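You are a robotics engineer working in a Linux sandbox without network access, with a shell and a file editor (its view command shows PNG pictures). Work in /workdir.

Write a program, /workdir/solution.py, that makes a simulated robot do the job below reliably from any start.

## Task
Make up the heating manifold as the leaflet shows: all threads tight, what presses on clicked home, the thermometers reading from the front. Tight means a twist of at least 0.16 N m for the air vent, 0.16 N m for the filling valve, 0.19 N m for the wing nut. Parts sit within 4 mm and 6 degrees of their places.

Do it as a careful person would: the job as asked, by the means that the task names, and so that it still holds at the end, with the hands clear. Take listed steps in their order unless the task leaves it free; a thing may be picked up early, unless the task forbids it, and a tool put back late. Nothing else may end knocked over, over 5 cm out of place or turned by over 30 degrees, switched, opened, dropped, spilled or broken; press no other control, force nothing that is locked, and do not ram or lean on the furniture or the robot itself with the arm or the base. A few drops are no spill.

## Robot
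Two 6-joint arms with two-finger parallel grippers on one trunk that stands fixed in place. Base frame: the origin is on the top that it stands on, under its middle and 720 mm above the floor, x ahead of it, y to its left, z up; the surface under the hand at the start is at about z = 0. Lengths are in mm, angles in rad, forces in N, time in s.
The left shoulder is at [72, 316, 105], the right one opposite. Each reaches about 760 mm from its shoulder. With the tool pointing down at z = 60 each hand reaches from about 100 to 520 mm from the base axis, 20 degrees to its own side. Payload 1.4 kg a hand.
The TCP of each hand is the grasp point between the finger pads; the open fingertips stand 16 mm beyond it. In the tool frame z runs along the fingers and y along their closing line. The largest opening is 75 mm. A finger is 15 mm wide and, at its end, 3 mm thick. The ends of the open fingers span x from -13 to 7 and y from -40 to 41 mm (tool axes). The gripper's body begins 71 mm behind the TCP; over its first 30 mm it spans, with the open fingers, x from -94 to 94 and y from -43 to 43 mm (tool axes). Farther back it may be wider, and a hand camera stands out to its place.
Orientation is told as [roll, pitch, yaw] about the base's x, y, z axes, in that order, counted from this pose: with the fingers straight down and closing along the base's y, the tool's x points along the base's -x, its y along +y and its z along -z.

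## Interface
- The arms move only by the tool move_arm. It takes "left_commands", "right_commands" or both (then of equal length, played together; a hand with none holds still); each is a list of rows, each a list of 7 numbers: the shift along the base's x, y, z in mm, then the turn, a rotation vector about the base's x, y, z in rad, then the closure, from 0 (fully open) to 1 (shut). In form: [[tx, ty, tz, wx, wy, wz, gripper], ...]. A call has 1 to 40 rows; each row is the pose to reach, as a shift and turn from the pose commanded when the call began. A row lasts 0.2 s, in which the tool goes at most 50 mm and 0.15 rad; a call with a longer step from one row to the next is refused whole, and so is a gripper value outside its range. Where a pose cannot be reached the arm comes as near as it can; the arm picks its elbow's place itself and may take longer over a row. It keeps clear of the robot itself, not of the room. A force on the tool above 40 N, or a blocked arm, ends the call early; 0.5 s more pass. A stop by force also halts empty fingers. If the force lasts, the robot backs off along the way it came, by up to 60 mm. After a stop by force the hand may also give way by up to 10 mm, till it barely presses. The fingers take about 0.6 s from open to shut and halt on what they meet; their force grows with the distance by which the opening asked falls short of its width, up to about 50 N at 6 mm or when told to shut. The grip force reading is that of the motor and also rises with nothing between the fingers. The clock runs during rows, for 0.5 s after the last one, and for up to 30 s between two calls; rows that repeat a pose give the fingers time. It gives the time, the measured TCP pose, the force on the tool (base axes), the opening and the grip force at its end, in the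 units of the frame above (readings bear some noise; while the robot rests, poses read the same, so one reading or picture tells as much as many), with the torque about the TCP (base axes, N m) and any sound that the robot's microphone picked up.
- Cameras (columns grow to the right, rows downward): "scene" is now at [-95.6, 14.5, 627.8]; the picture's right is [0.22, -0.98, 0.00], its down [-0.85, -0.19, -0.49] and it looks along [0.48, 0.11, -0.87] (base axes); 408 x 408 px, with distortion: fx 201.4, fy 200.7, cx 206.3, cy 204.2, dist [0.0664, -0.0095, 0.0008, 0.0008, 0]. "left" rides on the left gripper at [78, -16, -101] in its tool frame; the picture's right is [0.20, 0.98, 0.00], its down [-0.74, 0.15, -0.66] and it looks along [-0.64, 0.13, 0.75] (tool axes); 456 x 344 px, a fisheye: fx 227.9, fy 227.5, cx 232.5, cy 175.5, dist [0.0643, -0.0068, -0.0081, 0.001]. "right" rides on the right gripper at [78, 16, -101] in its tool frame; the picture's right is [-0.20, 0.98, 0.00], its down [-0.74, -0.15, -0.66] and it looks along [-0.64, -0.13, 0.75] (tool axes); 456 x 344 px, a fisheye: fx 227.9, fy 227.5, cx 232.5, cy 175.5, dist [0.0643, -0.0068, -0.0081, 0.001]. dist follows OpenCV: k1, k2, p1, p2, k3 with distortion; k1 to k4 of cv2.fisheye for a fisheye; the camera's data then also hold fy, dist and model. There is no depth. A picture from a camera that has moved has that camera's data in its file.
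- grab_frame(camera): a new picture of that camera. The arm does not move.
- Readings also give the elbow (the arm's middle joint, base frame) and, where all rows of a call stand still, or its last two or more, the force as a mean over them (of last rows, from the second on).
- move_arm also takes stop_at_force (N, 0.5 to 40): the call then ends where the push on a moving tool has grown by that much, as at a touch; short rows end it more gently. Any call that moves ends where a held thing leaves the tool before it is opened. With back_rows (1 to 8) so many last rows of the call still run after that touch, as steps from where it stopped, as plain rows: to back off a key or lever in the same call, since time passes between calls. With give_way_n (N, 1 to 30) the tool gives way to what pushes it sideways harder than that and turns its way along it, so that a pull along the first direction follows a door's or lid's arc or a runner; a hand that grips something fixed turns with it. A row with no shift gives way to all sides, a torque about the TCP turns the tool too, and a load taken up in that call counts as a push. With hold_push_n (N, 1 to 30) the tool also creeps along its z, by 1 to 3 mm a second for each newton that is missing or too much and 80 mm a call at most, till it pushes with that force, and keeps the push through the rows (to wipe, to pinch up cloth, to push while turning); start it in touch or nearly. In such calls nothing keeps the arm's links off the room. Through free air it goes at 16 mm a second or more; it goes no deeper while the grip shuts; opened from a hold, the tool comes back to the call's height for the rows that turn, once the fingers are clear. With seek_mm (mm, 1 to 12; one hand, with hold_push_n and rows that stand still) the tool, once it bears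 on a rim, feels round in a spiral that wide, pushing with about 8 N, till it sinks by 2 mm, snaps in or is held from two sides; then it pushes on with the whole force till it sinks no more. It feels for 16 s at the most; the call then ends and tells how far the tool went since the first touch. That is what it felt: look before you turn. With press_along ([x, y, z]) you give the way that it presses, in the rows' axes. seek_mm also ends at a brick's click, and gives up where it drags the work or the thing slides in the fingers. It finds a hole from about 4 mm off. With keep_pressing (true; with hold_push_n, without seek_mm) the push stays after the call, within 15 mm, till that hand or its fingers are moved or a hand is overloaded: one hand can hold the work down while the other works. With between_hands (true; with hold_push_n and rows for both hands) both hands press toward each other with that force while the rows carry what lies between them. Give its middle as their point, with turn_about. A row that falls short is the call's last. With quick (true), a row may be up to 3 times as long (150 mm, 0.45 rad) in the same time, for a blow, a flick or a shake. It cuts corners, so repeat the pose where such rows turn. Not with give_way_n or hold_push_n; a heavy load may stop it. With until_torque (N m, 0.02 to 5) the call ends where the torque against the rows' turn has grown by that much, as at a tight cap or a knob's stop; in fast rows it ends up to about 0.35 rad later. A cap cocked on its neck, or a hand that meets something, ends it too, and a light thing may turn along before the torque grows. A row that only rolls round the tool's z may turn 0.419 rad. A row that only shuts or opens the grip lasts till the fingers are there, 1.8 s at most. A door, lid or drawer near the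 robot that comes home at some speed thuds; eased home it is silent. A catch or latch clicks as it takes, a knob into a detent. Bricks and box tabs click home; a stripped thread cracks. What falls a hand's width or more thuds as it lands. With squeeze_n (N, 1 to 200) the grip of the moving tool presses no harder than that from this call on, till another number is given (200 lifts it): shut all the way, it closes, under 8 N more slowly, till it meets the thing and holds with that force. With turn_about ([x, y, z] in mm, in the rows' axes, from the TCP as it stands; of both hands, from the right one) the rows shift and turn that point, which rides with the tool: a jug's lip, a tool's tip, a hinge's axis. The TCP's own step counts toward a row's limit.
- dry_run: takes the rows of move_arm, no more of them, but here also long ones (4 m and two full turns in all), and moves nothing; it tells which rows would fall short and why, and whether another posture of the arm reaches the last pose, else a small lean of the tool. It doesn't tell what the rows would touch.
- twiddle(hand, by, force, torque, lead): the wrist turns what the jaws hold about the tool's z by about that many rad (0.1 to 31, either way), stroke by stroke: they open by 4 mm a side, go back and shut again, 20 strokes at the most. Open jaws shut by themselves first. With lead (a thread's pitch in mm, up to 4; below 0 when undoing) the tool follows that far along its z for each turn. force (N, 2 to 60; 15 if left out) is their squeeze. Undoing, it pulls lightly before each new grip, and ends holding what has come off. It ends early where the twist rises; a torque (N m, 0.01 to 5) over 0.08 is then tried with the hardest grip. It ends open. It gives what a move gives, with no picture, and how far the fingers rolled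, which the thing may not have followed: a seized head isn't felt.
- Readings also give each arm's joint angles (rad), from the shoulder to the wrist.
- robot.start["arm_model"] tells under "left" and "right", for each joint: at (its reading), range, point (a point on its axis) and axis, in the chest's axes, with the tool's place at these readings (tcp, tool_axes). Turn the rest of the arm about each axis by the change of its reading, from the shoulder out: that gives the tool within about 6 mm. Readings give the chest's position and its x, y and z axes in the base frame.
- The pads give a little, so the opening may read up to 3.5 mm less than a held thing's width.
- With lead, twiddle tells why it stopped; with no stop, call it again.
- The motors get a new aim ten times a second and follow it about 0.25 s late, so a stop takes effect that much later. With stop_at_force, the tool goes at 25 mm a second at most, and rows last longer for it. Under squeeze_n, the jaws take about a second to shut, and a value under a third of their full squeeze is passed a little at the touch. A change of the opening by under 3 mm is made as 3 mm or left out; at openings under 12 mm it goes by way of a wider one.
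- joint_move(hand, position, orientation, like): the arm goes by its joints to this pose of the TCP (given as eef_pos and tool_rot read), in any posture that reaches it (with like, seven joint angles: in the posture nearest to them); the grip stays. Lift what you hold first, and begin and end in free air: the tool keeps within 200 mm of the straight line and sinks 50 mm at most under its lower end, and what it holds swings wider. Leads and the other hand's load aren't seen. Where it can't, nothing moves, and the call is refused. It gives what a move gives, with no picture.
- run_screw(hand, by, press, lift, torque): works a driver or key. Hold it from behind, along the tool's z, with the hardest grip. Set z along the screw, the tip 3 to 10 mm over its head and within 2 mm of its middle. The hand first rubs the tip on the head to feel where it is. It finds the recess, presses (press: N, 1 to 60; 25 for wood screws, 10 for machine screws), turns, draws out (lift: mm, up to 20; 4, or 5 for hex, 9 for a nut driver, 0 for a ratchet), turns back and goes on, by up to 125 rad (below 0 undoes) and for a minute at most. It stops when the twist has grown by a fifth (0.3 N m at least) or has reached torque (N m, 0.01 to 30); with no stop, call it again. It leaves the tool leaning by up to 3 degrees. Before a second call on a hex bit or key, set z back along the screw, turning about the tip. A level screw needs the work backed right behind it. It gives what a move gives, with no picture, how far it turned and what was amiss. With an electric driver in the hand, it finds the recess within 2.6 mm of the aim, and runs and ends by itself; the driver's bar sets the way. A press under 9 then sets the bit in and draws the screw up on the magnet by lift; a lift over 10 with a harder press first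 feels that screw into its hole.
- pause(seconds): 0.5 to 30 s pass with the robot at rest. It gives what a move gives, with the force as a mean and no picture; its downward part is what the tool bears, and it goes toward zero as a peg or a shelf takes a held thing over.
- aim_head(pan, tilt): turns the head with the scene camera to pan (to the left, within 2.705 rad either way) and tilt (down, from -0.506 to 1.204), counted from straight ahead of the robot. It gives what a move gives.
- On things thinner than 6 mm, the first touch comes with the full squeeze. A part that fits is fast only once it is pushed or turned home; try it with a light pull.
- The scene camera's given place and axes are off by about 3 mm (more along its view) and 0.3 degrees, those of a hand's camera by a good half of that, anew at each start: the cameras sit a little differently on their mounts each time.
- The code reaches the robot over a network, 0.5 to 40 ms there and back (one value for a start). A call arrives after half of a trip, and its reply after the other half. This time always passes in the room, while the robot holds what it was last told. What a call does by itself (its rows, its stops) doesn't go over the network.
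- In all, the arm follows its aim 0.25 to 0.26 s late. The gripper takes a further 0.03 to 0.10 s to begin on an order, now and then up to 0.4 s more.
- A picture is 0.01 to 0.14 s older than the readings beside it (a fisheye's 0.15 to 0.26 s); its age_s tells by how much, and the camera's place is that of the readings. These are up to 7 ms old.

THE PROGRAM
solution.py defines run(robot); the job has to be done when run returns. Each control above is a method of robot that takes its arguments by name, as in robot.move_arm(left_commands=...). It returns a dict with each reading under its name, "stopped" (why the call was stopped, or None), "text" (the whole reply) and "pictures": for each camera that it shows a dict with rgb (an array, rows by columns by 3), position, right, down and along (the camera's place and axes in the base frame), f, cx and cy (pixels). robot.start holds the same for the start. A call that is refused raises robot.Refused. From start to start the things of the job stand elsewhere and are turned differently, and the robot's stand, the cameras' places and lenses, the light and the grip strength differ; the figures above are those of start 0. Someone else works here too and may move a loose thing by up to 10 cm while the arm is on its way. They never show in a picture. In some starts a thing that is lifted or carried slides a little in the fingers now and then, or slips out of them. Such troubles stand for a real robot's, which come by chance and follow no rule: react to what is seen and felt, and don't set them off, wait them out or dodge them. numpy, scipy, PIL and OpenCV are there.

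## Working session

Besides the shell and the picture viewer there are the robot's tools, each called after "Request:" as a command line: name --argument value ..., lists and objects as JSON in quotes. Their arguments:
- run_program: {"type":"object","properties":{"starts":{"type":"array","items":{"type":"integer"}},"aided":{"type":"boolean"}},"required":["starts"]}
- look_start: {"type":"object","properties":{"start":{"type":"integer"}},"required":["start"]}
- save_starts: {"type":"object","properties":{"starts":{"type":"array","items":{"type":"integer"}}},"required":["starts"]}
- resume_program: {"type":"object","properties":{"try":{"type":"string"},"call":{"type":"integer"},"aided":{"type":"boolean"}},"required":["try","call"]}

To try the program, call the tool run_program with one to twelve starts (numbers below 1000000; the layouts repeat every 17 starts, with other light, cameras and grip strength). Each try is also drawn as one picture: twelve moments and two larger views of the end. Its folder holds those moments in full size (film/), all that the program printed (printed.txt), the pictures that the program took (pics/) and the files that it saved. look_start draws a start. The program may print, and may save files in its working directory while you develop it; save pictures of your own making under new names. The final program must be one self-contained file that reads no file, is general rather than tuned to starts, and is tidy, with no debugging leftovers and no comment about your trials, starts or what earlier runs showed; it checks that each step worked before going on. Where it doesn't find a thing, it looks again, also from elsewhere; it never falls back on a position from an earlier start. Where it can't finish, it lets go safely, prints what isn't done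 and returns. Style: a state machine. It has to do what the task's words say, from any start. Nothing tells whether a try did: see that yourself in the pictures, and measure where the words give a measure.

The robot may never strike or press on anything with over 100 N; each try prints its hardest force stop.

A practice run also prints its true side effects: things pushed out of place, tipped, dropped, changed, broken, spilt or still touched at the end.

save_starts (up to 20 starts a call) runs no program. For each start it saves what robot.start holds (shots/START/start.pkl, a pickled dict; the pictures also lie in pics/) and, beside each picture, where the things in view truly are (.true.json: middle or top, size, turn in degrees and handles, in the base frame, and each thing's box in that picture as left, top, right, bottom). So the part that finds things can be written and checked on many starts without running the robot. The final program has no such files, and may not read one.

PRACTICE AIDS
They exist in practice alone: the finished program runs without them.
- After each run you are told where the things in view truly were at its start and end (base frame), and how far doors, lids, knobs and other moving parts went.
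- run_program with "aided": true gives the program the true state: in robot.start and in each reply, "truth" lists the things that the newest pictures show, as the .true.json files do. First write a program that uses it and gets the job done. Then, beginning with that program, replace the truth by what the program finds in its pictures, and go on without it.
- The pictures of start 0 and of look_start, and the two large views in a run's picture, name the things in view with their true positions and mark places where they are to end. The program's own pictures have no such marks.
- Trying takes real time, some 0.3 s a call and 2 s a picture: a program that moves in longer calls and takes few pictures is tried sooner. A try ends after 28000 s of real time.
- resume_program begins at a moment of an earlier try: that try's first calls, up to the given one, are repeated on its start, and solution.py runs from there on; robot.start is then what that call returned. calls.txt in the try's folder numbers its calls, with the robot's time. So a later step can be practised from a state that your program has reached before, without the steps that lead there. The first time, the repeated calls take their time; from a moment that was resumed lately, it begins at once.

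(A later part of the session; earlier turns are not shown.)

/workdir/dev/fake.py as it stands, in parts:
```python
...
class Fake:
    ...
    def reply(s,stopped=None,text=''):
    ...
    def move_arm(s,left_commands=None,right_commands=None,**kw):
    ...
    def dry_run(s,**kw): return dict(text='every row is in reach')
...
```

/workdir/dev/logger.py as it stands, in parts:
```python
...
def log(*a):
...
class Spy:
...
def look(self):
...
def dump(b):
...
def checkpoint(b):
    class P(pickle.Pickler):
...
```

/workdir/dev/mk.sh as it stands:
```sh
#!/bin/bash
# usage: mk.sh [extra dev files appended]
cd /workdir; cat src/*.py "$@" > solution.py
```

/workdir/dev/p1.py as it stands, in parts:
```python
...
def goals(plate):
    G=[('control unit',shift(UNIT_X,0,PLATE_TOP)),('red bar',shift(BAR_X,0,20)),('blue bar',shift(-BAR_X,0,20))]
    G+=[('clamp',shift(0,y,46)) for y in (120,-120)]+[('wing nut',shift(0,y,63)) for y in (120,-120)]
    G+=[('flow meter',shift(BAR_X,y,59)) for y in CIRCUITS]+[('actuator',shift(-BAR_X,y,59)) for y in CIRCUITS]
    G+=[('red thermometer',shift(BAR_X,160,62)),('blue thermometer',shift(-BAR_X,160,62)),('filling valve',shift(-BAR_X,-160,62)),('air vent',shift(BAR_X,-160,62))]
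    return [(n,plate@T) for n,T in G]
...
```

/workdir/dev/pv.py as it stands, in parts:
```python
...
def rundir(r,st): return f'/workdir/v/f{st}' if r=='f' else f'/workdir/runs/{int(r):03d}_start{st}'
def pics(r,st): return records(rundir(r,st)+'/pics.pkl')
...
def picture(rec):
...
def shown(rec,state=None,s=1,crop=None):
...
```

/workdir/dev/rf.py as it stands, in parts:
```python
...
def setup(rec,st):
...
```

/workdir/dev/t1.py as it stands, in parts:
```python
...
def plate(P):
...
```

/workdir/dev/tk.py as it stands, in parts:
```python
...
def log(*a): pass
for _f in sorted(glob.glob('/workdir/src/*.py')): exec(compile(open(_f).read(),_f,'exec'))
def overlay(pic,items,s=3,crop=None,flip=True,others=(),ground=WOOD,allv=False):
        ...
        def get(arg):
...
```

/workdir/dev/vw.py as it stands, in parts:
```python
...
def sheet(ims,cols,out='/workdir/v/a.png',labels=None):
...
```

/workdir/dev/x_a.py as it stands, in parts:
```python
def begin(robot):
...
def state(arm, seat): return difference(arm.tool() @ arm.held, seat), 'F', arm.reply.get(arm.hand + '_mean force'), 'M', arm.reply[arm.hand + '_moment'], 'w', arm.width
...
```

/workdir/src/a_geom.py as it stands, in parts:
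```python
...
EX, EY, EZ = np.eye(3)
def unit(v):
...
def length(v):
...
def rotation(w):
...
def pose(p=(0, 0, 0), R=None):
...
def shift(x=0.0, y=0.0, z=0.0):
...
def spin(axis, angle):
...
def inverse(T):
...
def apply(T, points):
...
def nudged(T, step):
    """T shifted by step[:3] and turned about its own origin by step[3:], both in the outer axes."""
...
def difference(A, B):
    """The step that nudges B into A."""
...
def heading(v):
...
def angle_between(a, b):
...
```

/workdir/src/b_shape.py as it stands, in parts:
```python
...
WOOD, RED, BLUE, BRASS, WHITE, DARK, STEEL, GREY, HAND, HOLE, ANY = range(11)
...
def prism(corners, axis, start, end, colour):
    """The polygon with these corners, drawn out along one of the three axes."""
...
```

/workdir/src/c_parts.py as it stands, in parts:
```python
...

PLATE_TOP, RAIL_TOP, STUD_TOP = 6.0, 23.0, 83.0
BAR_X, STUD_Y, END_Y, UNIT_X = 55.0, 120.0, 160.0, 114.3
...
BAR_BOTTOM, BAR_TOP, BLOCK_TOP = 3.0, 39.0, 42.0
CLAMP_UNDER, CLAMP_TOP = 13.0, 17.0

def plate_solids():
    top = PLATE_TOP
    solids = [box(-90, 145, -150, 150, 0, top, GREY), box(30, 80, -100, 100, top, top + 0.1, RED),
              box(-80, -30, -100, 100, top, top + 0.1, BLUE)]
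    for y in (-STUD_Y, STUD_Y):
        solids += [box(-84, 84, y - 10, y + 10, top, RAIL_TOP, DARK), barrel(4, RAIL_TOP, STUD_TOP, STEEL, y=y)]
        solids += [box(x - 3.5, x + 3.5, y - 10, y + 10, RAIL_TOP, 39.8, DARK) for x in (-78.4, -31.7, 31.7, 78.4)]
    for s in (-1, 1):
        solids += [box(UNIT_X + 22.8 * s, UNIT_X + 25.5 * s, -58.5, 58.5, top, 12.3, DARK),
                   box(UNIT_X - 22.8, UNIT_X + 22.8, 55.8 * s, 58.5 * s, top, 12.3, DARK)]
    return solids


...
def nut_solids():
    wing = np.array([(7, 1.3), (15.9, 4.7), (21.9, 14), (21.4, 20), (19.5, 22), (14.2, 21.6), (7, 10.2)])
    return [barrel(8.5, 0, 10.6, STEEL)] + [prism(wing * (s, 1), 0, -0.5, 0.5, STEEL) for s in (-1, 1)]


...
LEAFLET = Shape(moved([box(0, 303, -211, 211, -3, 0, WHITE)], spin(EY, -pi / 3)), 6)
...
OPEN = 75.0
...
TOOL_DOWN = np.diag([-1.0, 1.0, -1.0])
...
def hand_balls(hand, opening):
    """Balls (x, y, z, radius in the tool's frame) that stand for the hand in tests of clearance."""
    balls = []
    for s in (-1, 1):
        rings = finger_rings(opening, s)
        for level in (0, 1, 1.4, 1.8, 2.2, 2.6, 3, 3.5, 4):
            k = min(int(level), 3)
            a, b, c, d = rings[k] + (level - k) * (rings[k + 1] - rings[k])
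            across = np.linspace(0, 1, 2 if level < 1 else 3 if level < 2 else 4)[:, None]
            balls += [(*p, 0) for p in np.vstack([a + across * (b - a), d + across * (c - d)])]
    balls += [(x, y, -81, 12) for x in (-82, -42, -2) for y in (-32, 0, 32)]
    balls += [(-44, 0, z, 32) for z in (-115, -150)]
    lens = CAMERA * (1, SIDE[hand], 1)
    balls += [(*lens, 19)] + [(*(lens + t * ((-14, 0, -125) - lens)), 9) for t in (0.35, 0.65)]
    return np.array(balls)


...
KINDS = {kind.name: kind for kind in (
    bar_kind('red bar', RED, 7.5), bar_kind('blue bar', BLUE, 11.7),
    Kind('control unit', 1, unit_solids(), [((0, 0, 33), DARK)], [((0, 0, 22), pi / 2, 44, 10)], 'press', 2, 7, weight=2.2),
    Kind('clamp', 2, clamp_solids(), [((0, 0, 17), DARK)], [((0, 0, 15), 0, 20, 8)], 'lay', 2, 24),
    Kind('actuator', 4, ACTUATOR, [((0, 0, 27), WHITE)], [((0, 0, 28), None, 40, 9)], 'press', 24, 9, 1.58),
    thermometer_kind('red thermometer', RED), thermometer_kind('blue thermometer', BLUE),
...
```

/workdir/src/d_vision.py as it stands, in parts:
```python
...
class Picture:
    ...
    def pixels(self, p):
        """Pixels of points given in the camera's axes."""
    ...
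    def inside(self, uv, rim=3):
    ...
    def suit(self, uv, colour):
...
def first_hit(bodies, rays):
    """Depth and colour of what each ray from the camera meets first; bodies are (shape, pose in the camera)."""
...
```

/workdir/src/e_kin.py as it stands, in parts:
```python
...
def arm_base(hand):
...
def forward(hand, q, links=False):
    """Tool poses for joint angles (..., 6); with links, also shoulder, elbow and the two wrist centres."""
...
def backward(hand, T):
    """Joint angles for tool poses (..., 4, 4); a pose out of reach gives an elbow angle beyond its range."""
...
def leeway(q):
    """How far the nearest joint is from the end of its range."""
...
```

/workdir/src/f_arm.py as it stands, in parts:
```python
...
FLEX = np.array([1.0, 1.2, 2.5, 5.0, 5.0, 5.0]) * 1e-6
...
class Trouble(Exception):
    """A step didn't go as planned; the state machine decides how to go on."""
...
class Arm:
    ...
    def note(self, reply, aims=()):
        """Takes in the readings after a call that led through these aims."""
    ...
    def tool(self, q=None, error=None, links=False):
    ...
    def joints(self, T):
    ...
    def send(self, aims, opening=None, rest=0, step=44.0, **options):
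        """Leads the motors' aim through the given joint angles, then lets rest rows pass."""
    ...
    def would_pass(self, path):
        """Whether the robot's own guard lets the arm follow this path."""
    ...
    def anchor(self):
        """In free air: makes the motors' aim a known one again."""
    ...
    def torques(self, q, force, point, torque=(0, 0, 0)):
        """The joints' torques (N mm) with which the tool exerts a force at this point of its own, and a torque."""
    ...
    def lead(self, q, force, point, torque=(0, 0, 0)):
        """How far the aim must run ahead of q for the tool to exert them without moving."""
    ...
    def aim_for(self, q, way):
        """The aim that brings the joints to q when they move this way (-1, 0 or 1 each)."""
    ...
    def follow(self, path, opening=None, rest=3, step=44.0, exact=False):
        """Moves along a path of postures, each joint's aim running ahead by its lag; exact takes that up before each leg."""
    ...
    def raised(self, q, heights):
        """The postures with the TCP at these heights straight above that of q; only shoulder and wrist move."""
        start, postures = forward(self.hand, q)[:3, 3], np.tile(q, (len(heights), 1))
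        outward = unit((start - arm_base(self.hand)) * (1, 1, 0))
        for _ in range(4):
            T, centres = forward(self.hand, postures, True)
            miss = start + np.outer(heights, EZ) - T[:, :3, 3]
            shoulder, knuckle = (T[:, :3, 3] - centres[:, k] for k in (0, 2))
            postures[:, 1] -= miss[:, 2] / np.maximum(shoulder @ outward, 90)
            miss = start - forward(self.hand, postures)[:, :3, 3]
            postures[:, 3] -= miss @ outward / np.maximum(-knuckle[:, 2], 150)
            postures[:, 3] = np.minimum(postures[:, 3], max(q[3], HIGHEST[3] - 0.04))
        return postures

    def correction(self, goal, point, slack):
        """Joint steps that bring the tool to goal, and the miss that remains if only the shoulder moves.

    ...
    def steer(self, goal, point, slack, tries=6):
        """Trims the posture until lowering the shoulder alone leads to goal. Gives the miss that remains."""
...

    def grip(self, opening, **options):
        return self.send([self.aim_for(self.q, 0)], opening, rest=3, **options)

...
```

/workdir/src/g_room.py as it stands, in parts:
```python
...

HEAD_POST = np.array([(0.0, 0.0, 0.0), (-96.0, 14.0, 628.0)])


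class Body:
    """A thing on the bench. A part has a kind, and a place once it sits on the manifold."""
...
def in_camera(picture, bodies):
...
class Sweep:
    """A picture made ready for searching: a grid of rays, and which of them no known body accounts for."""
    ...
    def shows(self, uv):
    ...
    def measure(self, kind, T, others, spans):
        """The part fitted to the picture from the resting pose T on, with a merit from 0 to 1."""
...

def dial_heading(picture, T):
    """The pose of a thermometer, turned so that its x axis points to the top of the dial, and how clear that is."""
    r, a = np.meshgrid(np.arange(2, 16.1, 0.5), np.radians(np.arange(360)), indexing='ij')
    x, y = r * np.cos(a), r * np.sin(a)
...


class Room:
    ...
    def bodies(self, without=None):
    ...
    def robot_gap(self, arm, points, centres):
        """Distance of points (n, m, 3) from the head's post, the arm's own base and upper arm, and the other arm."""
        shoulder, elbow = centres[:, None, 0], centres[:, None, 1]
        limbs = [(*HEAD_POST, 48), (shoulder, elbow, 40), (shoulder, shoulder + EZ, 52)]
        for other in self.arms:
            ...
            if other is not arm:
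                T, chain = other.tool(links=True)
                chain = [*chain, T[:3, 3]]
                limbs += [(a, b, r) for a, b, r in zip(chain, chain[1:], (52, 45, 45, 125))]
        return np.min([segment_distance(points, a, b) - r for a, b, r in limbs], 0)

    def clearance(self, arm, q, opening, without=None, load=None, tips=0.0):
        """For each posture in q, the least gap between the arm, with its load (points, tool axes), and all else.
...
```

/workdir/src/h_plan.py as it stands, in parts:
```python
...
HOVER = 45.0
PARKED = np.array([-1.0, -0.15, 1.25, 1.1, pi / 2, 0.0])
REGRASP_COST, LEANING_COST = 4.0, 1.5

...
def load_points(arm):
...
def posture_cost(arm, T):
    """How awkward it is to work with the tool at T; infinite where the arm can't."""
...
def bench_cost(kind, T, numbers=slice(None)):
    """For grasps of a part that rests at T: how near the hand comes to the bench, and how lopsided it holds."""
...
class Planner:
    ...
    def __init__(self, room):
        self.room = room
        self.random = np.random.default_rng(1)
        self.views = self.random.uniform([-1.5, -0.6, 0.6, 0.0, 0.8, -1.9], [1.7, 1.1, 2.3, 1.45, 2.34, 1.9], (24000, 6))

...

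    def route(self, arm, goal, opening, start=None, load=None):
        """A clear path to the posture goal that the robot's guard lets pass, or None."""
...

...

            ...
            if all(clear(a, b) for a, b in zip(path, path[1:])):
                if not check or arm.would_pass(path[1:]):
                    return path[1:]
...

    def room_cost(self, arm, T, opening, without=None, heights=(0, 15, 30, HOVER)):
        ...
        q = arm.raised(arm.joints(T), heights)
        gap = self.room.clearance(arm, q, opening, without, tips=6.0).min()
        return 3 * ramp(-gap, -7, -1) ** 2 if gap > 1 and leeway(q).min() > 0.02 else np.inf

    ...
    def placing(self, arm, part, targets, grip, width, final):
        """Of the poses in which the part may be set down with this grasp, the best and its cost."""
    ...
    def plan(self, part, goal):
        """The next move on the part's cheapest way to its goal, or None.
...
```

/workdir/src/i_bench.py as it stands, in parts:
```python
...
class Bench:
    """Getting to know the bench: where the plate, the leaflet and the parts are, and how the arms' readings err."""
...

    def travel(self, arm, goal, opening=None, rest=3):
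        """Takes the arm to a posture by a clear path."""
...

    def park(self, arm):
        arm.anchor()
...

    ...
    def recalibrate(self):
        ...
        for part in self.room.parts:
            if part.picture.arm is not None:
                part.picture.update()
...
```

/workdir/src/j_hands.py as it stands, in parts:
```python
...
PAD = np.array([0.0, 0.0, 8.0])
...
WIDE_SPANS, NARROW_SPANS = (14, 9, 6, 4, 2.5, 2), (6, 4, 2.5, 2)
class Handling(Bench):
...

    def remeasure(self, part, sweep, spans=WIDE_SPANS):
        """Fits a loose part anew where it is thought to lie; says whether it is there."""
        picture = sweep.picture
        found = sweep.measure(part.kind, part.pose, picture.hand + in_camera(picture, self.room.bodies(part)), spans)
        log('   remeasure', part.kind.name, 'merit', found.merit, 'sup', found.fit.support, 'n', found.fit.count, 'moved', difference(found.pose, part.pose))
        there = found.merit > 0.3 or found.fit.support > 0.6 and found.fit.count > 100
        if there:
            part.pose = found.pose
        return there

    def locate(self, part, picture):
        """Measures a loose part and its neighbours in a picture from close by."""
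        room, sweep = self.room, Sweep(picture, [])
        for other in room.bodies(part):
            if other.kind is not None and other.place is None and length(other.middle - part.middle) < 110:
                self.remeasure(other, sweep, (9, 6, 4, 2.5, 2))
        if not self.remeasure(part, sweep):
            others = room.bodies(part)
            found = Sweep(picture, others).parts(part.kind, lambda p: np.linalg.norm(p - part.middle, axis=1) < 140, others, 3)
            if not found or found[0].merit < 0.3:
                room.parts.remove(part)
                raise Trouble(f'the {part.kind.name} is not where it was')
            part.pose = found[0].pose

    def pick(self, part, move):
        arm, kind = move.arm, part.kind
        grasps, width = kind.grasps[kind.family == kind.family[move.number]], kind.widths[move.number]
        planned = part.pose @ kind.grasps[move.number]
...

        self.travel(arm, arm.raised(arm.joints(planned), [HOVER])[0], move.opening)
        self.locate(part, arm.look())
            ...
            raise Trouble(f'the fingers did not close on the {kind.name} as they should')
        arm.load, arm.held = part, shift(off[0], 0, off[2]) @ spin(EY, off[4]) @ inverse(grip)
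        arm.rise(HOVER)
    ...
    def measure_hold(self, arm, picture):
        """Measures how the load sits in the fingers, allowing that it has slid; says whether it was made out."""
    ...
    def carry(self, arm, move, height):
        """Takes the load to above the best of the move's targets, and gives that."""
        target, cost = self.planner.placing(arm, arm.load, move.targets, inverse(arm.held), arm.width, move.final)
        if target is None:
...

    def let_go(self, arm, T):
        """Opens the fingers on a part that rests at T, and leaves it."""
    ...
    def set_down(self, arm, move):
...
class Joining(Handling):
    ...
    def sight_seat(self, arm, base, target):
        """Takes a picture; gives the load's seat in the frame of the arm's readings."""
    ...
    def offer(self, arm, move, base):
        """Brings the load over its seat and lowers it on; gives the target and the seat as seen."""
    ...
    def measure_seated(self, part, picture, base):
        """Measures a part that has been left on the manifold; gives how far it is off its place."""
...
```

```bash
cd /workdir && cp -r src bak/src_2 && python3 - <<'E'
import re
def sub(f,a,b,n=1):
    s=open(f).read(); assert s.count(a)>=1,(f,a); open(f,'w').write(s.replace(a,b) if n==0 else s.replace(a,b,n))
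f='src/c_parts.py'
sub(f,'PLATE_TOP, RAIL_TOP, STUD_TOP = 6.0, 23.0, 83.0','PLATE_TOP, RAIL_TOP, STUD_TOP = 4.0, 21.0, 81.0')
sub(f,'RAIL_TOP, 39.8, DARK','RAIL_TOP, 37.8, DARK')
sub(f,'top, 12.3, DARK','top, 10.3, DARK',0)
sub(f,'CLAMP_UNDER, CLAMP_TOP = 13.0, 17.0','CLAMP_UNDER, CLAMP_TOP = 14.0, 17.0')
sub(f,"""    balls += [(x, y, -81, 12) for x in (-82, -42, -2) for y in (-32, 0, 32)]
""","""    balls += [(x, y, -81, r) for x, r in ((-91, 18), (-42, 12), (-2, 12)) for y in (r - 44, 0, 44 - r)]
""")
f='src/g_room.py'
sub(f,"T, chain = other.tool(links=True)","T, chain = other.tool(PARKED, links=True)")
sub(f,"HEAD_POST = np.array([(0.0, 0.0, 0.0), (-96.0, 14.0, 628.0)])\n","HEAD_POST = np.array([(0.0, 0.0, 0.0), (-96.0, 14.0, 628.0)])\nPARKED = np.array([-1.0, -0.15, 1.25, 1.1, pi / 2, 0.0])\n")
sub('src/h_plan.py',"PARKED = np.array([-1.0, -0.15, 1.25, 1.1, pi / 2, 0.0])\n","")
sub('dev/p1.py',"BAR_X,0,20)","BAR_X,0,19)",0);sub('dev/p1.py',"y,46)","y,44)",0);sub('dev/p1.py',"y,63)","y,61)",0);sub('dev/p1.py',"y,59)","y,58)",0);sub('dev/p1.py',",62)",",61)",0)
E
cat > dev/t24.py <<'E'
from p1 import *
L=pickle.load(open(rundir(13,1)+'/state.pkl','rb'))
s0=pickle.load(open('/workdir/shots/1/start.pkl','rb'));b=Bench(type('R',(),dict(start=s0)));room=b.room
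room.plate=Body(b.plate,L['plate']);room.leaflet=Body(LEAFLET,L['leaflet']);room.parts=[Body(KINDS[p[0]].shape,p[1],KINDS[p[0]],1) for p in L['parts']]
part=next(p for p in room.parts if p.kind.name=='blue bar');print(part.pose.round(2));k=part.kind;arm=b.arms[0]
T=part.pose@k.grasps;c=posture_cost(arm,T)+bench_cost(k,part.pose)
for i in np.argsort(c)[:10]:
    q=arm.raised(arm.joints(T[i]),[0,45]);B=hand_balls('right',50);TT,ce=arm.tool(q,links=True);P=apply(TT,B[:,:3]);g=room.robot_gap(arm,P,ce)-B[:,3]
    print(i,'%.1f'%c[i],k.loose[i],q[0],leeway(q),g.min(1),P[0,g[0].argmin()],room.clearance(arm,q,50,tips=6))
E
OMP_NUM_THREADS=1 python3 dev/t24.py; grep -h "dry_run" runs/01[23]*/log.txt | cut -c1-420 | head -3
```

```text
[[   1.     -0.      0.    175.99]
 [   0.      1.      0.   -310.19]
 [   0.      0.      1.      0.  ]
 [   0.      0.      0.      1.  ]]
9 0.0 False [-0.259 -0.587  2.596  1.108  1.702  1.305] [0.427 0.318] [ -3.459 -21.513] [ 124.886 -290.697   94.05 ] [ -3.459 -21.513]
8 0.0 False [ 0.092 -0.598  2.601  1.138  1.439 -1.482] [0.397 0.288] [ -5.243 -25.224] [ 126.453 -298.709   98.183] [ -5.243 -25.224]
6 0.1 False [-0.106 -0.582  2.59   1.174  1.313 -1.685] [0.361 0.255] [ -4.761 -24.221] [ 126.496 -308.88    99.049] [ -4.761 -24.221]
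7 0.1 False [-0.067 -0.603  2.598  1.138  1.833  1.497] [0.397 0.289] [ -4.12 -23.5 ] [ 126.508 -311.915   99.048] [ -4.12 -23.5 ]
5 0.2 False [ 0.131 -0.57   2.593  1.182  1.958  1.707] [0.352 0.243] [ -4.984 -24.067] [ 126.467 -301.718   98.579] [ -4.984 -24.067]
4 0.2 False [-0.295 -0.52   2.573  1.221  1.202 -1.892] [0.167 0.167] [ -2.605 -21.775] [ 126.541 -319.078   98.579] [ -2.605 -21.775]
3 0.5 False [ 0.315 -0.491  2.582  1.236  2.061  1.925] [0.134 0.134] [ -4.181 -23.266] [ 126.427 -291.668   96.783] [ -4.181 -23.266]
16 4.2 True [ 0.232 -0.383  2.527  1.154  1.533 -1.346] [0.381 0.279] [  7.108 -10.325] [ 138.175 -288.688  102.548] [  1.812 -10.325]
33 4.2 True [-0.36  -0.356  2.511  1.137  1.63   1.211] [0.398 0.299] [ 6.389 -8.196] [ 136.708 -300.35   102.778] [ 1.814 -8.196]
15 4.8 True [ 0.199 -0.207  2.447  1.208  1.51  -1.385] [0.327 0.233] [18.778  1.588] [ 149.89  -292.522   95.093] [2.553 1.588]
```

View /workdir/runs/013_start1/film/00_0s.png

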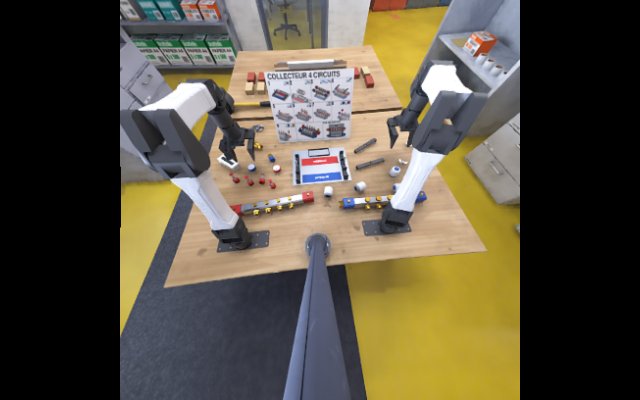

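```bash
cd /workdir && cat > dev/t25.py <<'E'
from rf import *
def share(picture,kind,T,others):
    point,normal,colour,_=kind.skin
    C=inverse(picture.pose)@T;p=apply(C,point);front=np.maximum(-(unit(p)*(normal@C[:3,:3].T)).sum(1),0)*(colour!=ANY)
    uv=picture.pixels(p);shown=front*(first_hit([(kind.shape,C)]+others,unit(p))[0]>np.linalg.norm(p,axis=1)-1.5)*picture.inside(uv)
    return shown@picture.suit(uv,colour)/(shown.sum()+1e-6),shown.sum()/front.sum()
R={}
for r,st in ((12,0),(12,2),(12,5),(12,6),(13,1),(13,2),(13,4),(13,6)):
    for rec in pics(r,st):
        if rec['n']<135 or rec['load'] or not rec['state']: continue
        b,arm,pic=setup(rec,st);sw=None
        for part in b.room.parts:
            tcp=(pic.pose@inverse(rec['mount']))[:3,3]
            if part.place is None and length(part.middle-tcp)<90:
                sw=sw or Sweep(pic,[]);oth=pic.hand+in_camera(pic,b.room.bodies(part))
                for fake in (0,1):
                    T=shift(35*fake,45*fake)@part.pose
                    f=sw.measure(part.kind,T,oth,WIDE_SPANS)
                    R.setdefault((part.kind.name,fake),[]).append((f.merit,f.fit.support,f.fit.count,*share(pic,part.kind,f.pose,oth),length(f.middle-part.middle),r*10+st,rec['n']))
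pickle.dump(R,open('v/R.pkl','wb'))
for k in sorted(R):
    A=np.array(R[k]);A=A[A[:,5]>20] if k[1] else A
    A=A[np.argsort(-A[:,1]*A[:,3])][:2] if k[1] else A[np.argsort(A[:,1]*A[:,3])][:5]
    print(k,len(R[k]),' | '.join('%.2f s%.2f n%d c%.2f v%.2f d%d %d:%d'%tuple(a) for a in A))
E
OMP_NUM_THREADS=1 python3 dev/t25.py | sed 's/0\././g'
```

```text
('actuator', 0) 20 .00 s.00 n0 c.01 v.91 d1 136:288 | .18 s.54 n92 c.69 v.88 d1 132:225 | .47 s.81 n124 c.76 v.90 d1 132:223 | .14 s.68 n27 c1.00 v.18 d2 136:271 | .60 s.89 n128 c.81 v.94 d1 132:347
('actuator', 1) 20 .01 s.17 n16 c.59 v.88 d70 132:326 | .00 s.11 n11 c.31 v.54 d57 136:271
('air vent', 0) 18 .10 s.65 n97 c.62 v.86 d1 132:425 | .20 s.57 n64 c.74 v.93 d1 136:368 | .22 s.66 n64 c.66 v.99 d2 134:463 | .15 s.67 n99 c.68 v.90 d3 131:362 | .16 s.69 n101 c.68 v.90 d3 136:348
('air vent', 1) 18 .00 s.07 n5 c.28 v.93 d54 136:350 | .00 s.04 n3 c.36 v.95 d53 132:406
('blue bar', 0) 13 .01 s.51 n103 c.60 v.59 d1 136:217 | .03 s.61 n156 c.65 v.52 d4 136:215 | .00 s.65 n124 c.66 v.59 d1 134:247 | .11 s.67 n165 c.74 v.57 d3 125:157 | .17 s.68 n167 c.74 v.61 d4 134:245
('blue bar', 1) 13 .00 s.08 n18 c.12 v.75 d56 136:217 | .00 s.06 n17 c.16 v.52 d51 120:212
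('blue thermometer', 0) 2 .62 s.98 n39 c.94 v.53 d1 134:425 | .77 s1.00 n45 c.92 v.75 d6 134:423
('blue thermometer', 1) 2 .00 s.00 n0 c.00 v1.00 d55 134:423 | .00 s.00 n0 c.00 v1.00 d56 134:425
('clamp', 0) 19 .00 s.03 n1 c.03 v.44 d2 136:295 | .08 s.35 n43 c.79 v1.00 d5 136:257 | .49 s.95 n141 c.61 v1.00 d3 131:191 | .52 s.89 n134 c.65 v1.00 d1 131:193 | .59 s.80 n105 c.94 v1.00 d1 131:212
('clamp', 1) 19 .14 s.51 n62 c.71 v1.00 d54 131:207 | .11 s.50 n48 c.67 v1.00 d56 131:210
('control unit', 0) 10 .68 s.84 n250 c.98 v1.00 d0 134:155 | .86 s.94 n268 c.98 v1.00 d1 134:153 | .93 s1.00 n278 c.93 v1.00 d7 134:150 | .91 s.97 n291 c.97 v1.00 d0 134:174 | .95 s1.00 n291 c.95 v1.00 d3 134:169
('control unit', 1) 10 .00 s.12 n27 c.33 v.89 d53 134:150 | .00 s.25 n62 c.09 v.84 d51 134:193
('filling valve', 0) 4 .00 s.58 n41 c.68 v.63 d4 136:310 | .00 s.84 n33 c.75 v.40 d3 134:417 | .10 s.84 n56 c.79 v.65 d4 131:334 | .14 s.82 n55 c.83 v.64 d2 132:392
('filling valve', 1) 4 .00 s.22 n8 c.16 v.63 d53 131:334 | .00 s.09 n4 c.25 v.63 d53 132:392
('flow meter', 0) 13 .00 s.00 n0 c.00 v.16 d0 136:263 | .00 s.10 n2 c.00 v.65 d3 136:266 | .44 s.80 n29 c.62 v.34 d1 132:292 | .60 s.81 n60 c.99 v.96 d2 134:417 | .14 s1.00 n9 c.80 v.12 d11 131:298
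('flow meter', 1) 13 .00 s.03 n1 c.10 v.92 d55 136:295 | .00 s.05 n2 c.03 v.92 d57 136:293
('red bar', 0) 12 .10 s.62 n198 c.64 v.50 d2 136:157 | .10 s.61 n177 c.73 v.53 d0 136:159 | .20 s.68 n207 c.77 v.51 d1 136:174 | .08 s.72 n233 c.74 v.51 d2 120:159 | .10 s.65 n196 c.81 v.60 d1 134:217
('red bar', 1) 12 .04 s.53 n142 c.75 v.46 d49 136:174 | .02 s.66 n208 c.57 v.67 d48 136:178
('red thermometer', 0) 11 .00 s.00 n0 c.30 v.26 d1 136:263 | .00 s.00 n0 c.31 v.40 d0 136:266 | .00 s1.00 n15 c.64 v.26 d1 132:386 | .64 s.82 n67 c.95 v1.00 d2 136:293 | .65 s.82 n71 c.97 v1.00 d4 131:296
('red thermometer', 1) 11 .00 s.17 n6 c.09 v.83 d58 136:295 | .00 s.10 n1 c.14 v.30 d57 136:263
('wing nut', 0) 6 .00 s.00 n0 c.00 v.00 d0 131:341 | .00 s.00 n0 c1.00 v1.00 d1 136:320 | .16 s.43 n18 c.84 v.87 d12 132:398 | .22 s.55 n24 c.76 v.99 d1 136:340 | .32 s.57 n19 c.98 v1.00 d3 136:336
('wing nut', 1) 6 .06 s.33 n11 c.89 v.94 d50 132:398 | .00 s.13 n4 c.22 v.96 d60 136:340
```

```bash
cd /workdir && cat > dev/t26.py <<'E'
"""t26.py RUN:ST:n:kind ... close crops raw + fitted"""
from rf import *
ims=[];ims2=[]
for a in sys.argv[1:]:
    r,st,n,name=a.split(':');r,st,n=int(r),int(st),int(n)
    rec=next(p for p in pics(r,st) if p['n']==n);b,arm,pic=setup(rec,st);tcp=(pic.pose@inverse(rec['mount']))[:3,3]
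    part=min((p for p in b.room.parts if name in p.kind.name),key=lambda p:length(p.middle-tcp))
    if part is arm.load or (rec['load'] and name in rec['load']):
        part=arm.load or part;arm.load=part;arm.held=rec['held'];b.measure_hold(arm,pic);T=inverse(arm.mount)@arm.held
    else:
        f=Sweep(pic,[]).measure(part.kind,part.pose,pic.hand+in_camera(pic,b.room.bodies(part)),WIDE_SPANS);T=inverse(pic.pose)@f.pose
    c=pic.pixels(apply(T,part.kind.middle));w=int(os.environ.get('R',55));crop=(c[0]-w,c[1]-w,c[0]+w,c[1]+w);s=int(os.environ.get('S',3))
    ims.append(overlay(pic,[],s,crop));ims2.append(overlay(pic,[(part.shape,T)],s,crop,others=pic.hand,allv=True))
sheet(ims+ims2,len(ims))
E
OMP_NUM_THREADS=1 R=60 python3 dev/t26.py 13:2:425:vent 13:2:392:valve 13:6:340:nut 13:6:159:red\ bar
```

```text
(no output)
```

View /workdir/v/a.png

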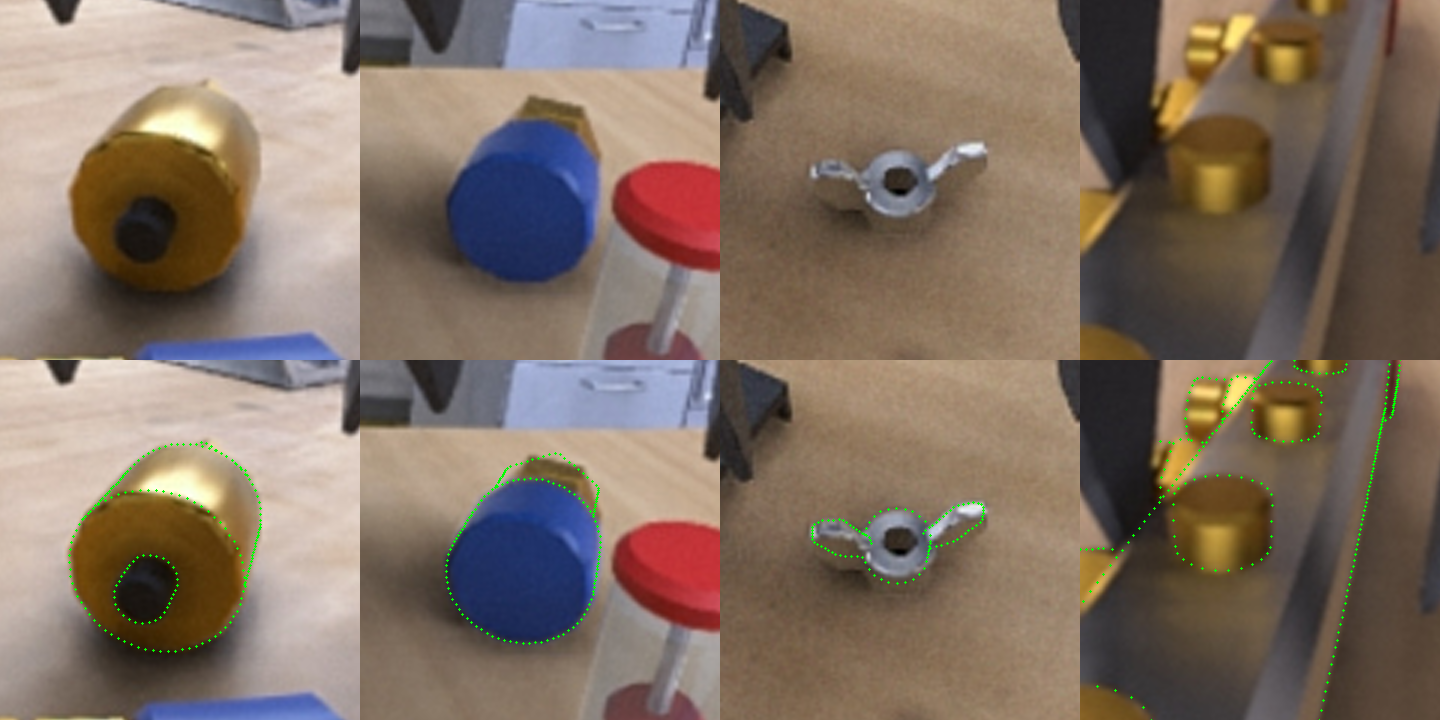

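```bash
cd /workdir && cat > dev/ed.py <<'E'
def sub(f,a,b,n=1):
    f=f if '/' in f else next(p for p in __import__('glob').glob('/workdir/src/*.py') if p.split('/')[-1].startswith(f))
    s=open(f).read(); assert s.count(a)>=1,(f,a); assert n!=1 or s.count(a)==1,('twice',f,a); open(f,'w').write(s.replace(a,b))
def between(f,a,b,new):
    """replace from the start of a up to (not including) b"""
    f=f if '/' in f else next(p for p in __import__('glob').glob('/workdir/src/*.py') if p.split('/')[-1].startswith(f))
    s=open(f).read(); i=s.index(a); j=s.index(b,i+1) if b else len(s); open(f,'w').write(s[:i]+new+s[j:])
E
PYTHONPATH=dev python3 - <<'E'
from ed import *
sub('c','prism(wing * (s, 1), 0, -0.5, 0.5, STEEL)','prism(wing * (s, 1), 0, -1.3, 1.3, STEEL)')
# arm
sub('f','''        """The postures with the TCP at these heights straight above that of q; only shoulder and wrist move."""
        start, postures = forward(self.hand, q)[:3, 3], np.tile(q, (len(heights), 1))
        outward = unit((start - arm_base(self.hand)) * (1, 1, 0))
''','''        """The postures with the TCP at these heights straight above that of q; far out, only shoulder and wrist move."""
        start, postures = forward(self.hand, q)[:3, 3], np.tile(q, (len(heights), 1))
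        outward = (start - arm_base(self.hand)) * (1, 1, 0)
        if length(outward) < 190:
            return backward(self.hand, np.array([shift(z=h) @ forward(self.hand, q) for h in heights]))
        outward = unit(outward)
''')
sub('f','''    def grip(self, opening, **options):''','''    def feel(self, force, radius):
        """Lets the robot feel round for the hole under the load, and push it in with this force."""
        self.note(self.robot.move_arm(**{self.hand + '_commands': [[0.0] * 6 + [1 - self.opening / OPEN]] * 2},
                                      hold_push_n=force, seek_mm=radius, press_along=[0, 0, -1]))
        self.aim, self.adrift = self.aim_for(self.q, 0), True
        return self.reply['text']

    def grip(self, opening, **options):''')
sub('g','(shoulder, elbow, 40), (shoulder, shoulder + EZ, 52)]','(shoulder, elbow, 32), (shoulder, shoulder + EZ, 36)]')
sub('g','zip(chain, chain[1:], (52, 45, 45, 125))','zip(chain, chain[1:], (70, 55, 45, 125))')
sub('g','''def dial_heading(''','''def colour_share(picture, kind, T, others):
    """How well what shows of a part at T (camera axes) suits its colours, and how much of it shows."""
    point, normal, colour, _ = kind.skin
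    p = apply(T, point)
    front, uv = np.maximum(-(unit(p) * (normal @ T[:3, :3].T)).sum(1), 0) * (colour != ANY), picture.pixels(p)
    shown = front * picture.inside(uv) * (first_hit([(kind.shape, T)] + others, unit(p))[0] > np.linalg.norm(p, axis=1) - 1.5)
    return shown @ picture.suit(uv, colour) / (shown.sum() + 1e-6), shown.sum() / front.sum()


def dial_heading(''')
# planner
sub('h',"        self.room = room\n","        self.room, self.barred = room, []\n")
between('h','    def route(','        ends = ','''    def route(self, arm, goal, opening, beyond=()):
        """A clear path to the posture goal, or None. The robot's guard has to let it pass, and the postures beyond it."""
        start, load = arm.q, load_points(arm)
''')
sub('h',"if not check or arm.would_pass(path[1:]):","if arm.would_pass(path[1:] + list(beyond)):")
sub('h',"""        gap = self.room.clearance(arm, q, opening, without, tips=6.0).min()
""","""        if any(other is arm and np.abs(posture - q[0]).max() < 0.3 for other, posture in self.barred):
            return np.inf
        gap = self.room.clearance(arm, q, opening, without, tips=6.0).min()
""")
between('i','    def travel(','    def park(','''    def travel(self, arm, goal, opening=None, beyond=()):
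        """Takes the arm to a posture by a clear path."""
        for other in self.arms:
            if other is not arm and np.abs(other.q - PARKED).max() > 0.2:
                self.park(other)
        arm.anchor()
        path = self.planner.route(arm, goal, max(arm.opening if opening is None else opening, arm.width * bool(arm.load)), beyond)
        if path is None:
            raise Trouble(f'the {arm.hand} arm has no clear way')
        arm.follow(path, opening)

    def hover(self, arm, T, height, opening=None):
        """Takes the tool to this height over T; a place that can't be come at is barred from further plans."""
        q = arm.joints(T)
        try:
            self.travel(arm, arm.raised(q, [height])[0], opening, [q])
        except Trouble:
            self.planner.barred.append((arm, q))
            raise

''')
between('j','    def remeasure(','    def pick(','''    def remeasure(self, part, sweep, spans=WIDE_SPANS):
        """Fits a loose part anew where it is thought to lie; says whether it is there, or may be, being hidden."""
        picture = sweep.picture
        others = picture.hand + in_camera(picture, self.room.bodies(part))
        found = sweep.measure(part.kind, part.pose, others, spans)
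        colour, shown = colour_share(picture, part.kind, found.fit.pose, others)
        log('   remeasure', part.kind.name, 'col', colour, 'shown', shown, 'sup', found.fit.support, 'n', found.fit.count, 'moved', difference(found.pose, part.pose))
        if found.fit.support * colour > 0.3 and found.fit.count > 14:
            part.pose = found.pose
            return True
        return shown < 0.45

    def locate(self, part, picture):
        """Measures a loose part and its neighbours in a picture from close by."""
        room, sweep = self.room, Sweep(picture, [])
        for other in room.bodies(part):
            if other.kind is not None and other.place is None and length(other.middle - part.middle) < 110:
                self.remeasure(other, sweep, (9, 6, 4, 2.5, 2))
        if not self.remeasure(part, sweep):
            others = room.bodies(part)
            found = Sweep(picture, others).parts(part.kind, lambda p: np.linalg.norm(p - part.middle, axis=1) < 140, others, 3)
            if not found or found[0].merit < 0.2:
                room.parts.remove(part)
                raise Trouble(f'the {part.kind.name} is not where it was')
            part.pose = found[0].pose

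''')
sub('j',"self.travel(arm, arm.raised(arm.joints(planned), [HOVER])[0], move.opening)","self.hover(arm, planned, HOVER, move.opening)")
between('j',"        target, cost = self.planner.placing(","    def let_go(",'''        for _ in range(4):
            target, _ = self.planner.placing(arm, arm.load, move.targets, inverse(arm.held), arm.width, move.final)
            if target is None:
                break
            try:
                self.hover(arm, target @ inverse(arm.held), height)
                return target
            except Trouble:
                pass
        raise Trouble(f'there is no room to set the {arm.load.kind.name} down')

''')
sub('i',"            if part.picture.arm is not None:","            if part.picture is not None and part.picture.arm is not None:")
sub('j',"        arm.load, arm.held = part, shift(off[0]","        part.picture, part.views = None, []\n        arm.load, arm.held = part, shift(off[0]")
E
cat > dev/x_b.py <<'E'
import re
def fetch(b, name, goal):
    for _ in range(7):
        parts = [p for p in b.room.parts if p.kind.name == name and p.place is None and p.merit > .2] or [p for p in b.room.parts if p.kind.name == name and p.place is None]
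        plans = [(m.cost, k, m) for k, m in enumerate(b.planner.plan(p, goal) for p in parts[:2]) if m]
        c, k, m = min(plans); part = parts[k]
        log('PLAN', name, part.middle, m.arm.hand, 'cost', c, 'final', m.final, 'tilt', angle_between((part.pose @ part.kind.grasps[m.number])[:3, 2], -EZ))
        try: b.pick(part, m); part.pose = m.arm.tool() @ m.arm.held
        except Trouble as e: log('TROUBLE', e); continue
        if m.final: return part, m
        try: b.set_down(m.arm, m)
        except Trouble as e:
            log('TROUBLE', e)
            if m.arm.load: raise
def state(arm, seat): return difference(arm.tool() @ arm.held, seat), 'F', arm.reply.get(arm.hand + '_mean force', arm.force), 'M', arm.reply[arm.hand + '_moment'], 'w', arm.width
def x_press(b, arm, base, target, seat, top=32):
    point = arm.held[:3, 3]; q = arm.q
    for f in range(4, top + 1, 4):
        snd = arm.send([arm.aim_for(q, 0) + arm.lead(q, -f * EZ, point)], rest=3); log('   press', f, *state(arm, seat))
        if 'heard' in snd: break
    q = arm.q - FLEX * arm.torques(arm.q, -f * EZ, point)
    arm.send([arm.aim_for(q, 0) + arm.lead(q, -g * EZ, point) for g in np.linspace(f, 0, 5)], rest=3); log('   eased', *state(arm, seat))
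    return b.sight_seat(arm, base, target)
def x_seek(b, arm, base, target, seat):
    for k in range(2):
        up = (arm.tool() @ arm.held - seat)[2, 3]
        if up < {'wing nut': 10, 'red bar': 6, 'blue bar': 6}.get(arm.load.kind.name, 5) or k and arm.load.kind.joint == 'screw': break
        t = _ROB['t']; arm.feel(10, 4 + k); log('   SEEK', _ROB['t'] - t, *state(arm, seat)); seat = b.sight_seat(arm, base, target)
    return seat
ANG = np.arange(0, -4.45, -.1); SPINS = np.array([spin(EZ, a) for a in ANG])
def strokes(arm, T, grips):
    q = arm.joints((T @ SPINS)[None] @ grips[:, None])
    ok = (leeway(q) > .06) & (q[..., 2] > .5) & (np.abs(np.diff(q, axis=1, prepend=q[:, :1])).max(2) < .4)
    return np.cumprod(ok, 1).sum(1), q
def x_turn(b, arm, base, target, seat, most):
    part = arm.load; kind = part.kind; nut = kind.name == 'wing nut'; width = arm.width; total = 0
    T = arm.tool() @ arm.held; T0 = shift(*T[:3, 3]) @ spin(EZ, heading(T[:3, 0])); grip = inverse(T0) @ arm.tool(); T = T0
    usable = ~kind.loose & (kind.grasps[:, 2, 2] < -.85) & (kind.widths == kind.widths[0])
    for s in range(most):
        count, Q = strokes(arm, T, grip[None]); n = min(count[0], 33 if nut else 99) - 1; Q = Q[0]
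        point = apply(inverse(grip), 10 * EZ); rec = []; stop = False; i = 0
        low = (T - seat)[2, 3] < 4 or not nut
        while i < n:
            j = min(n, i + (3 if low else 8)); way = np.tanh(np.diff(Q[i:j + 1], axis=0) / .004)
            snd = arm.send([arm.aim_for(q, w) + arm.lead(q, -(6 if s < 2 else 2) * EZ, point) for q, w in zip(Q[i + 1:j + 1], way)], rest=1)
            i = j; d = difference(arm.tool(), T @ SPINS[i] @ grip); rec.append((d[5] * 1000, arm.reply[arm.hand + '_moment'][2] * 100))
            if d[5] > .06 or 'heard' in snd:
                log('   TIGHT?', total + .1 * i, d, 'M', arm.reply[arm.hand + '_moment'], 'w', arm.width); stop = True; break
        total += .1 * i
        log('   stroke %d to %.1f' % (s, total), d if n > 0 else '', 'lag/M', ' '.join('%d/%d' % r for r in rec), 'w', arm.width)
        if stop:
            for extra in np.arange(1, 5) * .06:
                q = arm.joints(T @ spin(EZ, ANG[i] - extra) @ grip)
                if leeway(q) < .03: break
                arm.send([arm.aim_for(q, way[-1])], rest=2); log('     more', extra, difference(arm.tool(), T @ SPINS[i] @ grip), 'M', arm.reply[arm.hand + '_moment'], 'w', arm.width)
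            arm.send([arm.aim_for(arm.q, 0)], rest=2); arm.send([arm.aim_for(arm.q, 0)], rest=2)
        seat = b.sight_seat(arm, base, target)
        if stop or s == most - 1: break
        now = arm.tool() @ arm.held; before = T @ SPINS[i]; T = shift(*T0[:2, 3], now[2, 3]) @ spin(EZ, heading(now[:3, 0])); old = inverse(T) @ before @ grip
        arm.load = None; arm.grip(width + 18)
        grips = kind.grasps[usable]; count, Q = strokes(arm, T, grips)
        k = np.argmax(np.minimum(count, 33 if nut else 38) - 30 * (1 + grips[:, 2, 2]) - 8 * np.ptp(Q[:, :25, :3], axis=1).sum(1)); grip = grips[k]
        back = (heading(grip[:3, 1]) - heading(old[:3, 1]) + .8) % (2 * pi) - .8; rest = difference(spin(EZ, -back) @ grip, old)
        path = arm.joints(np.array([T @ spin(EZ, t * back) @ nudged(old, t * rest) for t in np.linspace(0, 1, 12)[1:]]))
        arm.follow(path); miss = arm.steer(T @ grip, PAD, np.array([2, 2, 2, .06, .06, .06]), 3)
        arm.grip(0); arm.load = part; arm.held = inverse(arm.tool()) @ T; width = arm.width
        log('   regrip back %.2f tilt %.2f' % (back, math.acos(-grip[2, 2])), difference(arm.tool(), T @ grip), 'w', arm.width)
def probe(b):
    arm = b.arms[0]; T0 = forward(arm.hand, arm.aim)
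    lines = [((260, -300, z), (100, -300, z), a) for z in (25, 80) for a in (0, 1.5, -1.5)] + [((260, -60, z), (60, -40, z), a) for z in (25, 90) for a in (1.2, 2.8, -.2)] + [((330, 100, 30), (150, 150, 30), a) for a in (1.2, 2.8, -.2)]
    for p, e, a in lines:
        Ts = [pose(np.array(p) + (0, 0, 40), rotation(a * EZ) @ TOOL_DOWN)] + [pose(x, rotation(a * EZ) @ TOOL_DOWN) for x in np.linspace(p, e, 33)]
        try: txt = b.robot._r.dry_run(right_commands=[[*map(float, difference(T, T0)), 0.3] for T in Ts])['text']
        except Exception as x: log('probe refused', x); continue
        _ROB['n'] += 1
        log('PROBE', p, e, a, txt[:260].replace('\n', ' '))
def run(robot):
    b = begin(robot); room = b.room; P = room.plate.pose
    for a in b.arms: b.park(a)
    if abs(P[1, 3]) < 60: probe(b)
    def bar(c): return next(p for p in room.parts if p.kind.name == c + ' bar')
    steps = [('red bar', None, (BAR_X, 0, 19)), ('blue bar', None, (-BAR_X, 0, 19)), ('clamp', None, (0, -120, 44)), ('filling valve', 'blue', (0, -160, 42)),
             ('flow meter', 'red', (0, 75, 39)), ('red thermometer', 'red', (0, 160, 42)), ('air vent', 'red', (0, -160, 42)), ('wing nut', None, (0, -120, 61))]
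    for k, (name, on, at) in enumerate(steps):
        if k < b.done: continue
        base = bar(on) if on else room.plate
        try:
            part, m = fetch(b, name, base.pose @ shift(*at)); arm = m.arm
            target, seat = b.offer(arm, m, base)
            seat = x_seek(b, arm, base, target, seat)
            if part.kind.joint == 'press': seat = x_press(b, arm, base, target, seat)
            if part.kind.joint == 'lay': x_press(b, arm, base, target, seat, 8)
            if part.kind.joint == 'screw': x_turn(b, arm, base, target, seat, 36 if name == 'wing nut' else 12)
            b.let_go(arm, target); part.place = at
            T = b.measure_seated(part, arm.look(), base)
            if 'bar' in name: part.pose = shift(T[0, 3], T[1, 3], 19) @ spin(EZ, heading(T[:3, 0]))
        except Exception:
            log(traceback.format_exc())
            for a in b.arms:
                if a.load: b.let_go(a, a.tool() @ a.held)
        b.done = k + 1; b.planner.barred = []; checkpoint(b)
    for a in b.arms: b.park(a)
E
dev/mk.sh dev/logger.py dev/x_b.py; sed -n 1,200p dev/fake.py | grep -n "def \|argv\|seek" ; (OMP_NUM_THREADS=1 python3 dev/p1.py 13:1 | grep -v "^control\|^actuator" | cut -c1-150)
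```

```text
7:def layout(st):
21:    def __init__(s,n,T): s.kind=KINDS[n];s.shape=s.kind.shape;s.pose=T;s.hand=None;s.fixed=False
24:    def __init__(s,st):
32:    def reply(s,stopped=None,text=''):
37:    def think(s): s.t+=min(30,time.process_time()-s.clock)
38:    def step(s,h,T):
50:    def grip(s,h,w):
64:    def release(s,t):
69:    def move_arm(s,left_commands=None,right_commands=None,**kw):
81:    def dry_run(s,**kw): return dict(text='every row is in reach')
82:    def joint_move(s,hand,position,orientation,like=None):
84:    def pause(s,seconds): s.think();s.t+=seconds;return s.reply()
85:    def aim_head(s,pan,tilt): s.think();s.pan=pan;s.t+=1;return s.reply()
86:    def grab_frame(s,camera):
104:    st=int(sys.argv[1]);os.makedirs(f'/workdir/v/f{st}',exist_ok=True);os.chdir(f'/workdir/v/f{st}')
105:    R=Fake(st);runpy.run_path(sys.argv[2] if len(sys.argv)>2 else '/workdir/solution.py')['run'](R)
13:1
red bar (209,184) | l 1.4 t29>29 0s
blue bar (175,-310) | r 1.5 t14>14 0s
clamp (403,-310) | r 0.7 t22>22 0s
clamp (536,-316) | r 0.0 t7>7 0s
wing nut (515,-559) | r 28.3 t22>22 (180,-150) | l 22.7 t45>45 1s
wing nut (218,-78) | l 26.8 t0>0 (180,-150) | r 22.7 t45>45 1s
flow meter (346,309) | l 0.4 t22>22 0s
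flow meter (318,201) | l 0.5 t22>22 0s
flow meter (367,379) | l 1.1 t29>29 0s
flow meter (363,250) | l 30.2 t0>0 (180,125) | r 26.0 t37>59 1s
red thermometer (416,182) | l 0.2 t7>7 0s
blue thermometer (432,309) | l 0.2 t7>7 0s
filling valve (494,212) | l 9.8 t0>0 (480,225) | l 5.7 t45>45 (230,125) | r 0.0 t0>0 1s
air vent (592,292) | l 11.0 t29>29 (455,350) | l 6.3 t38>52 (255,150) | r 0.2 t0>0 1s
```

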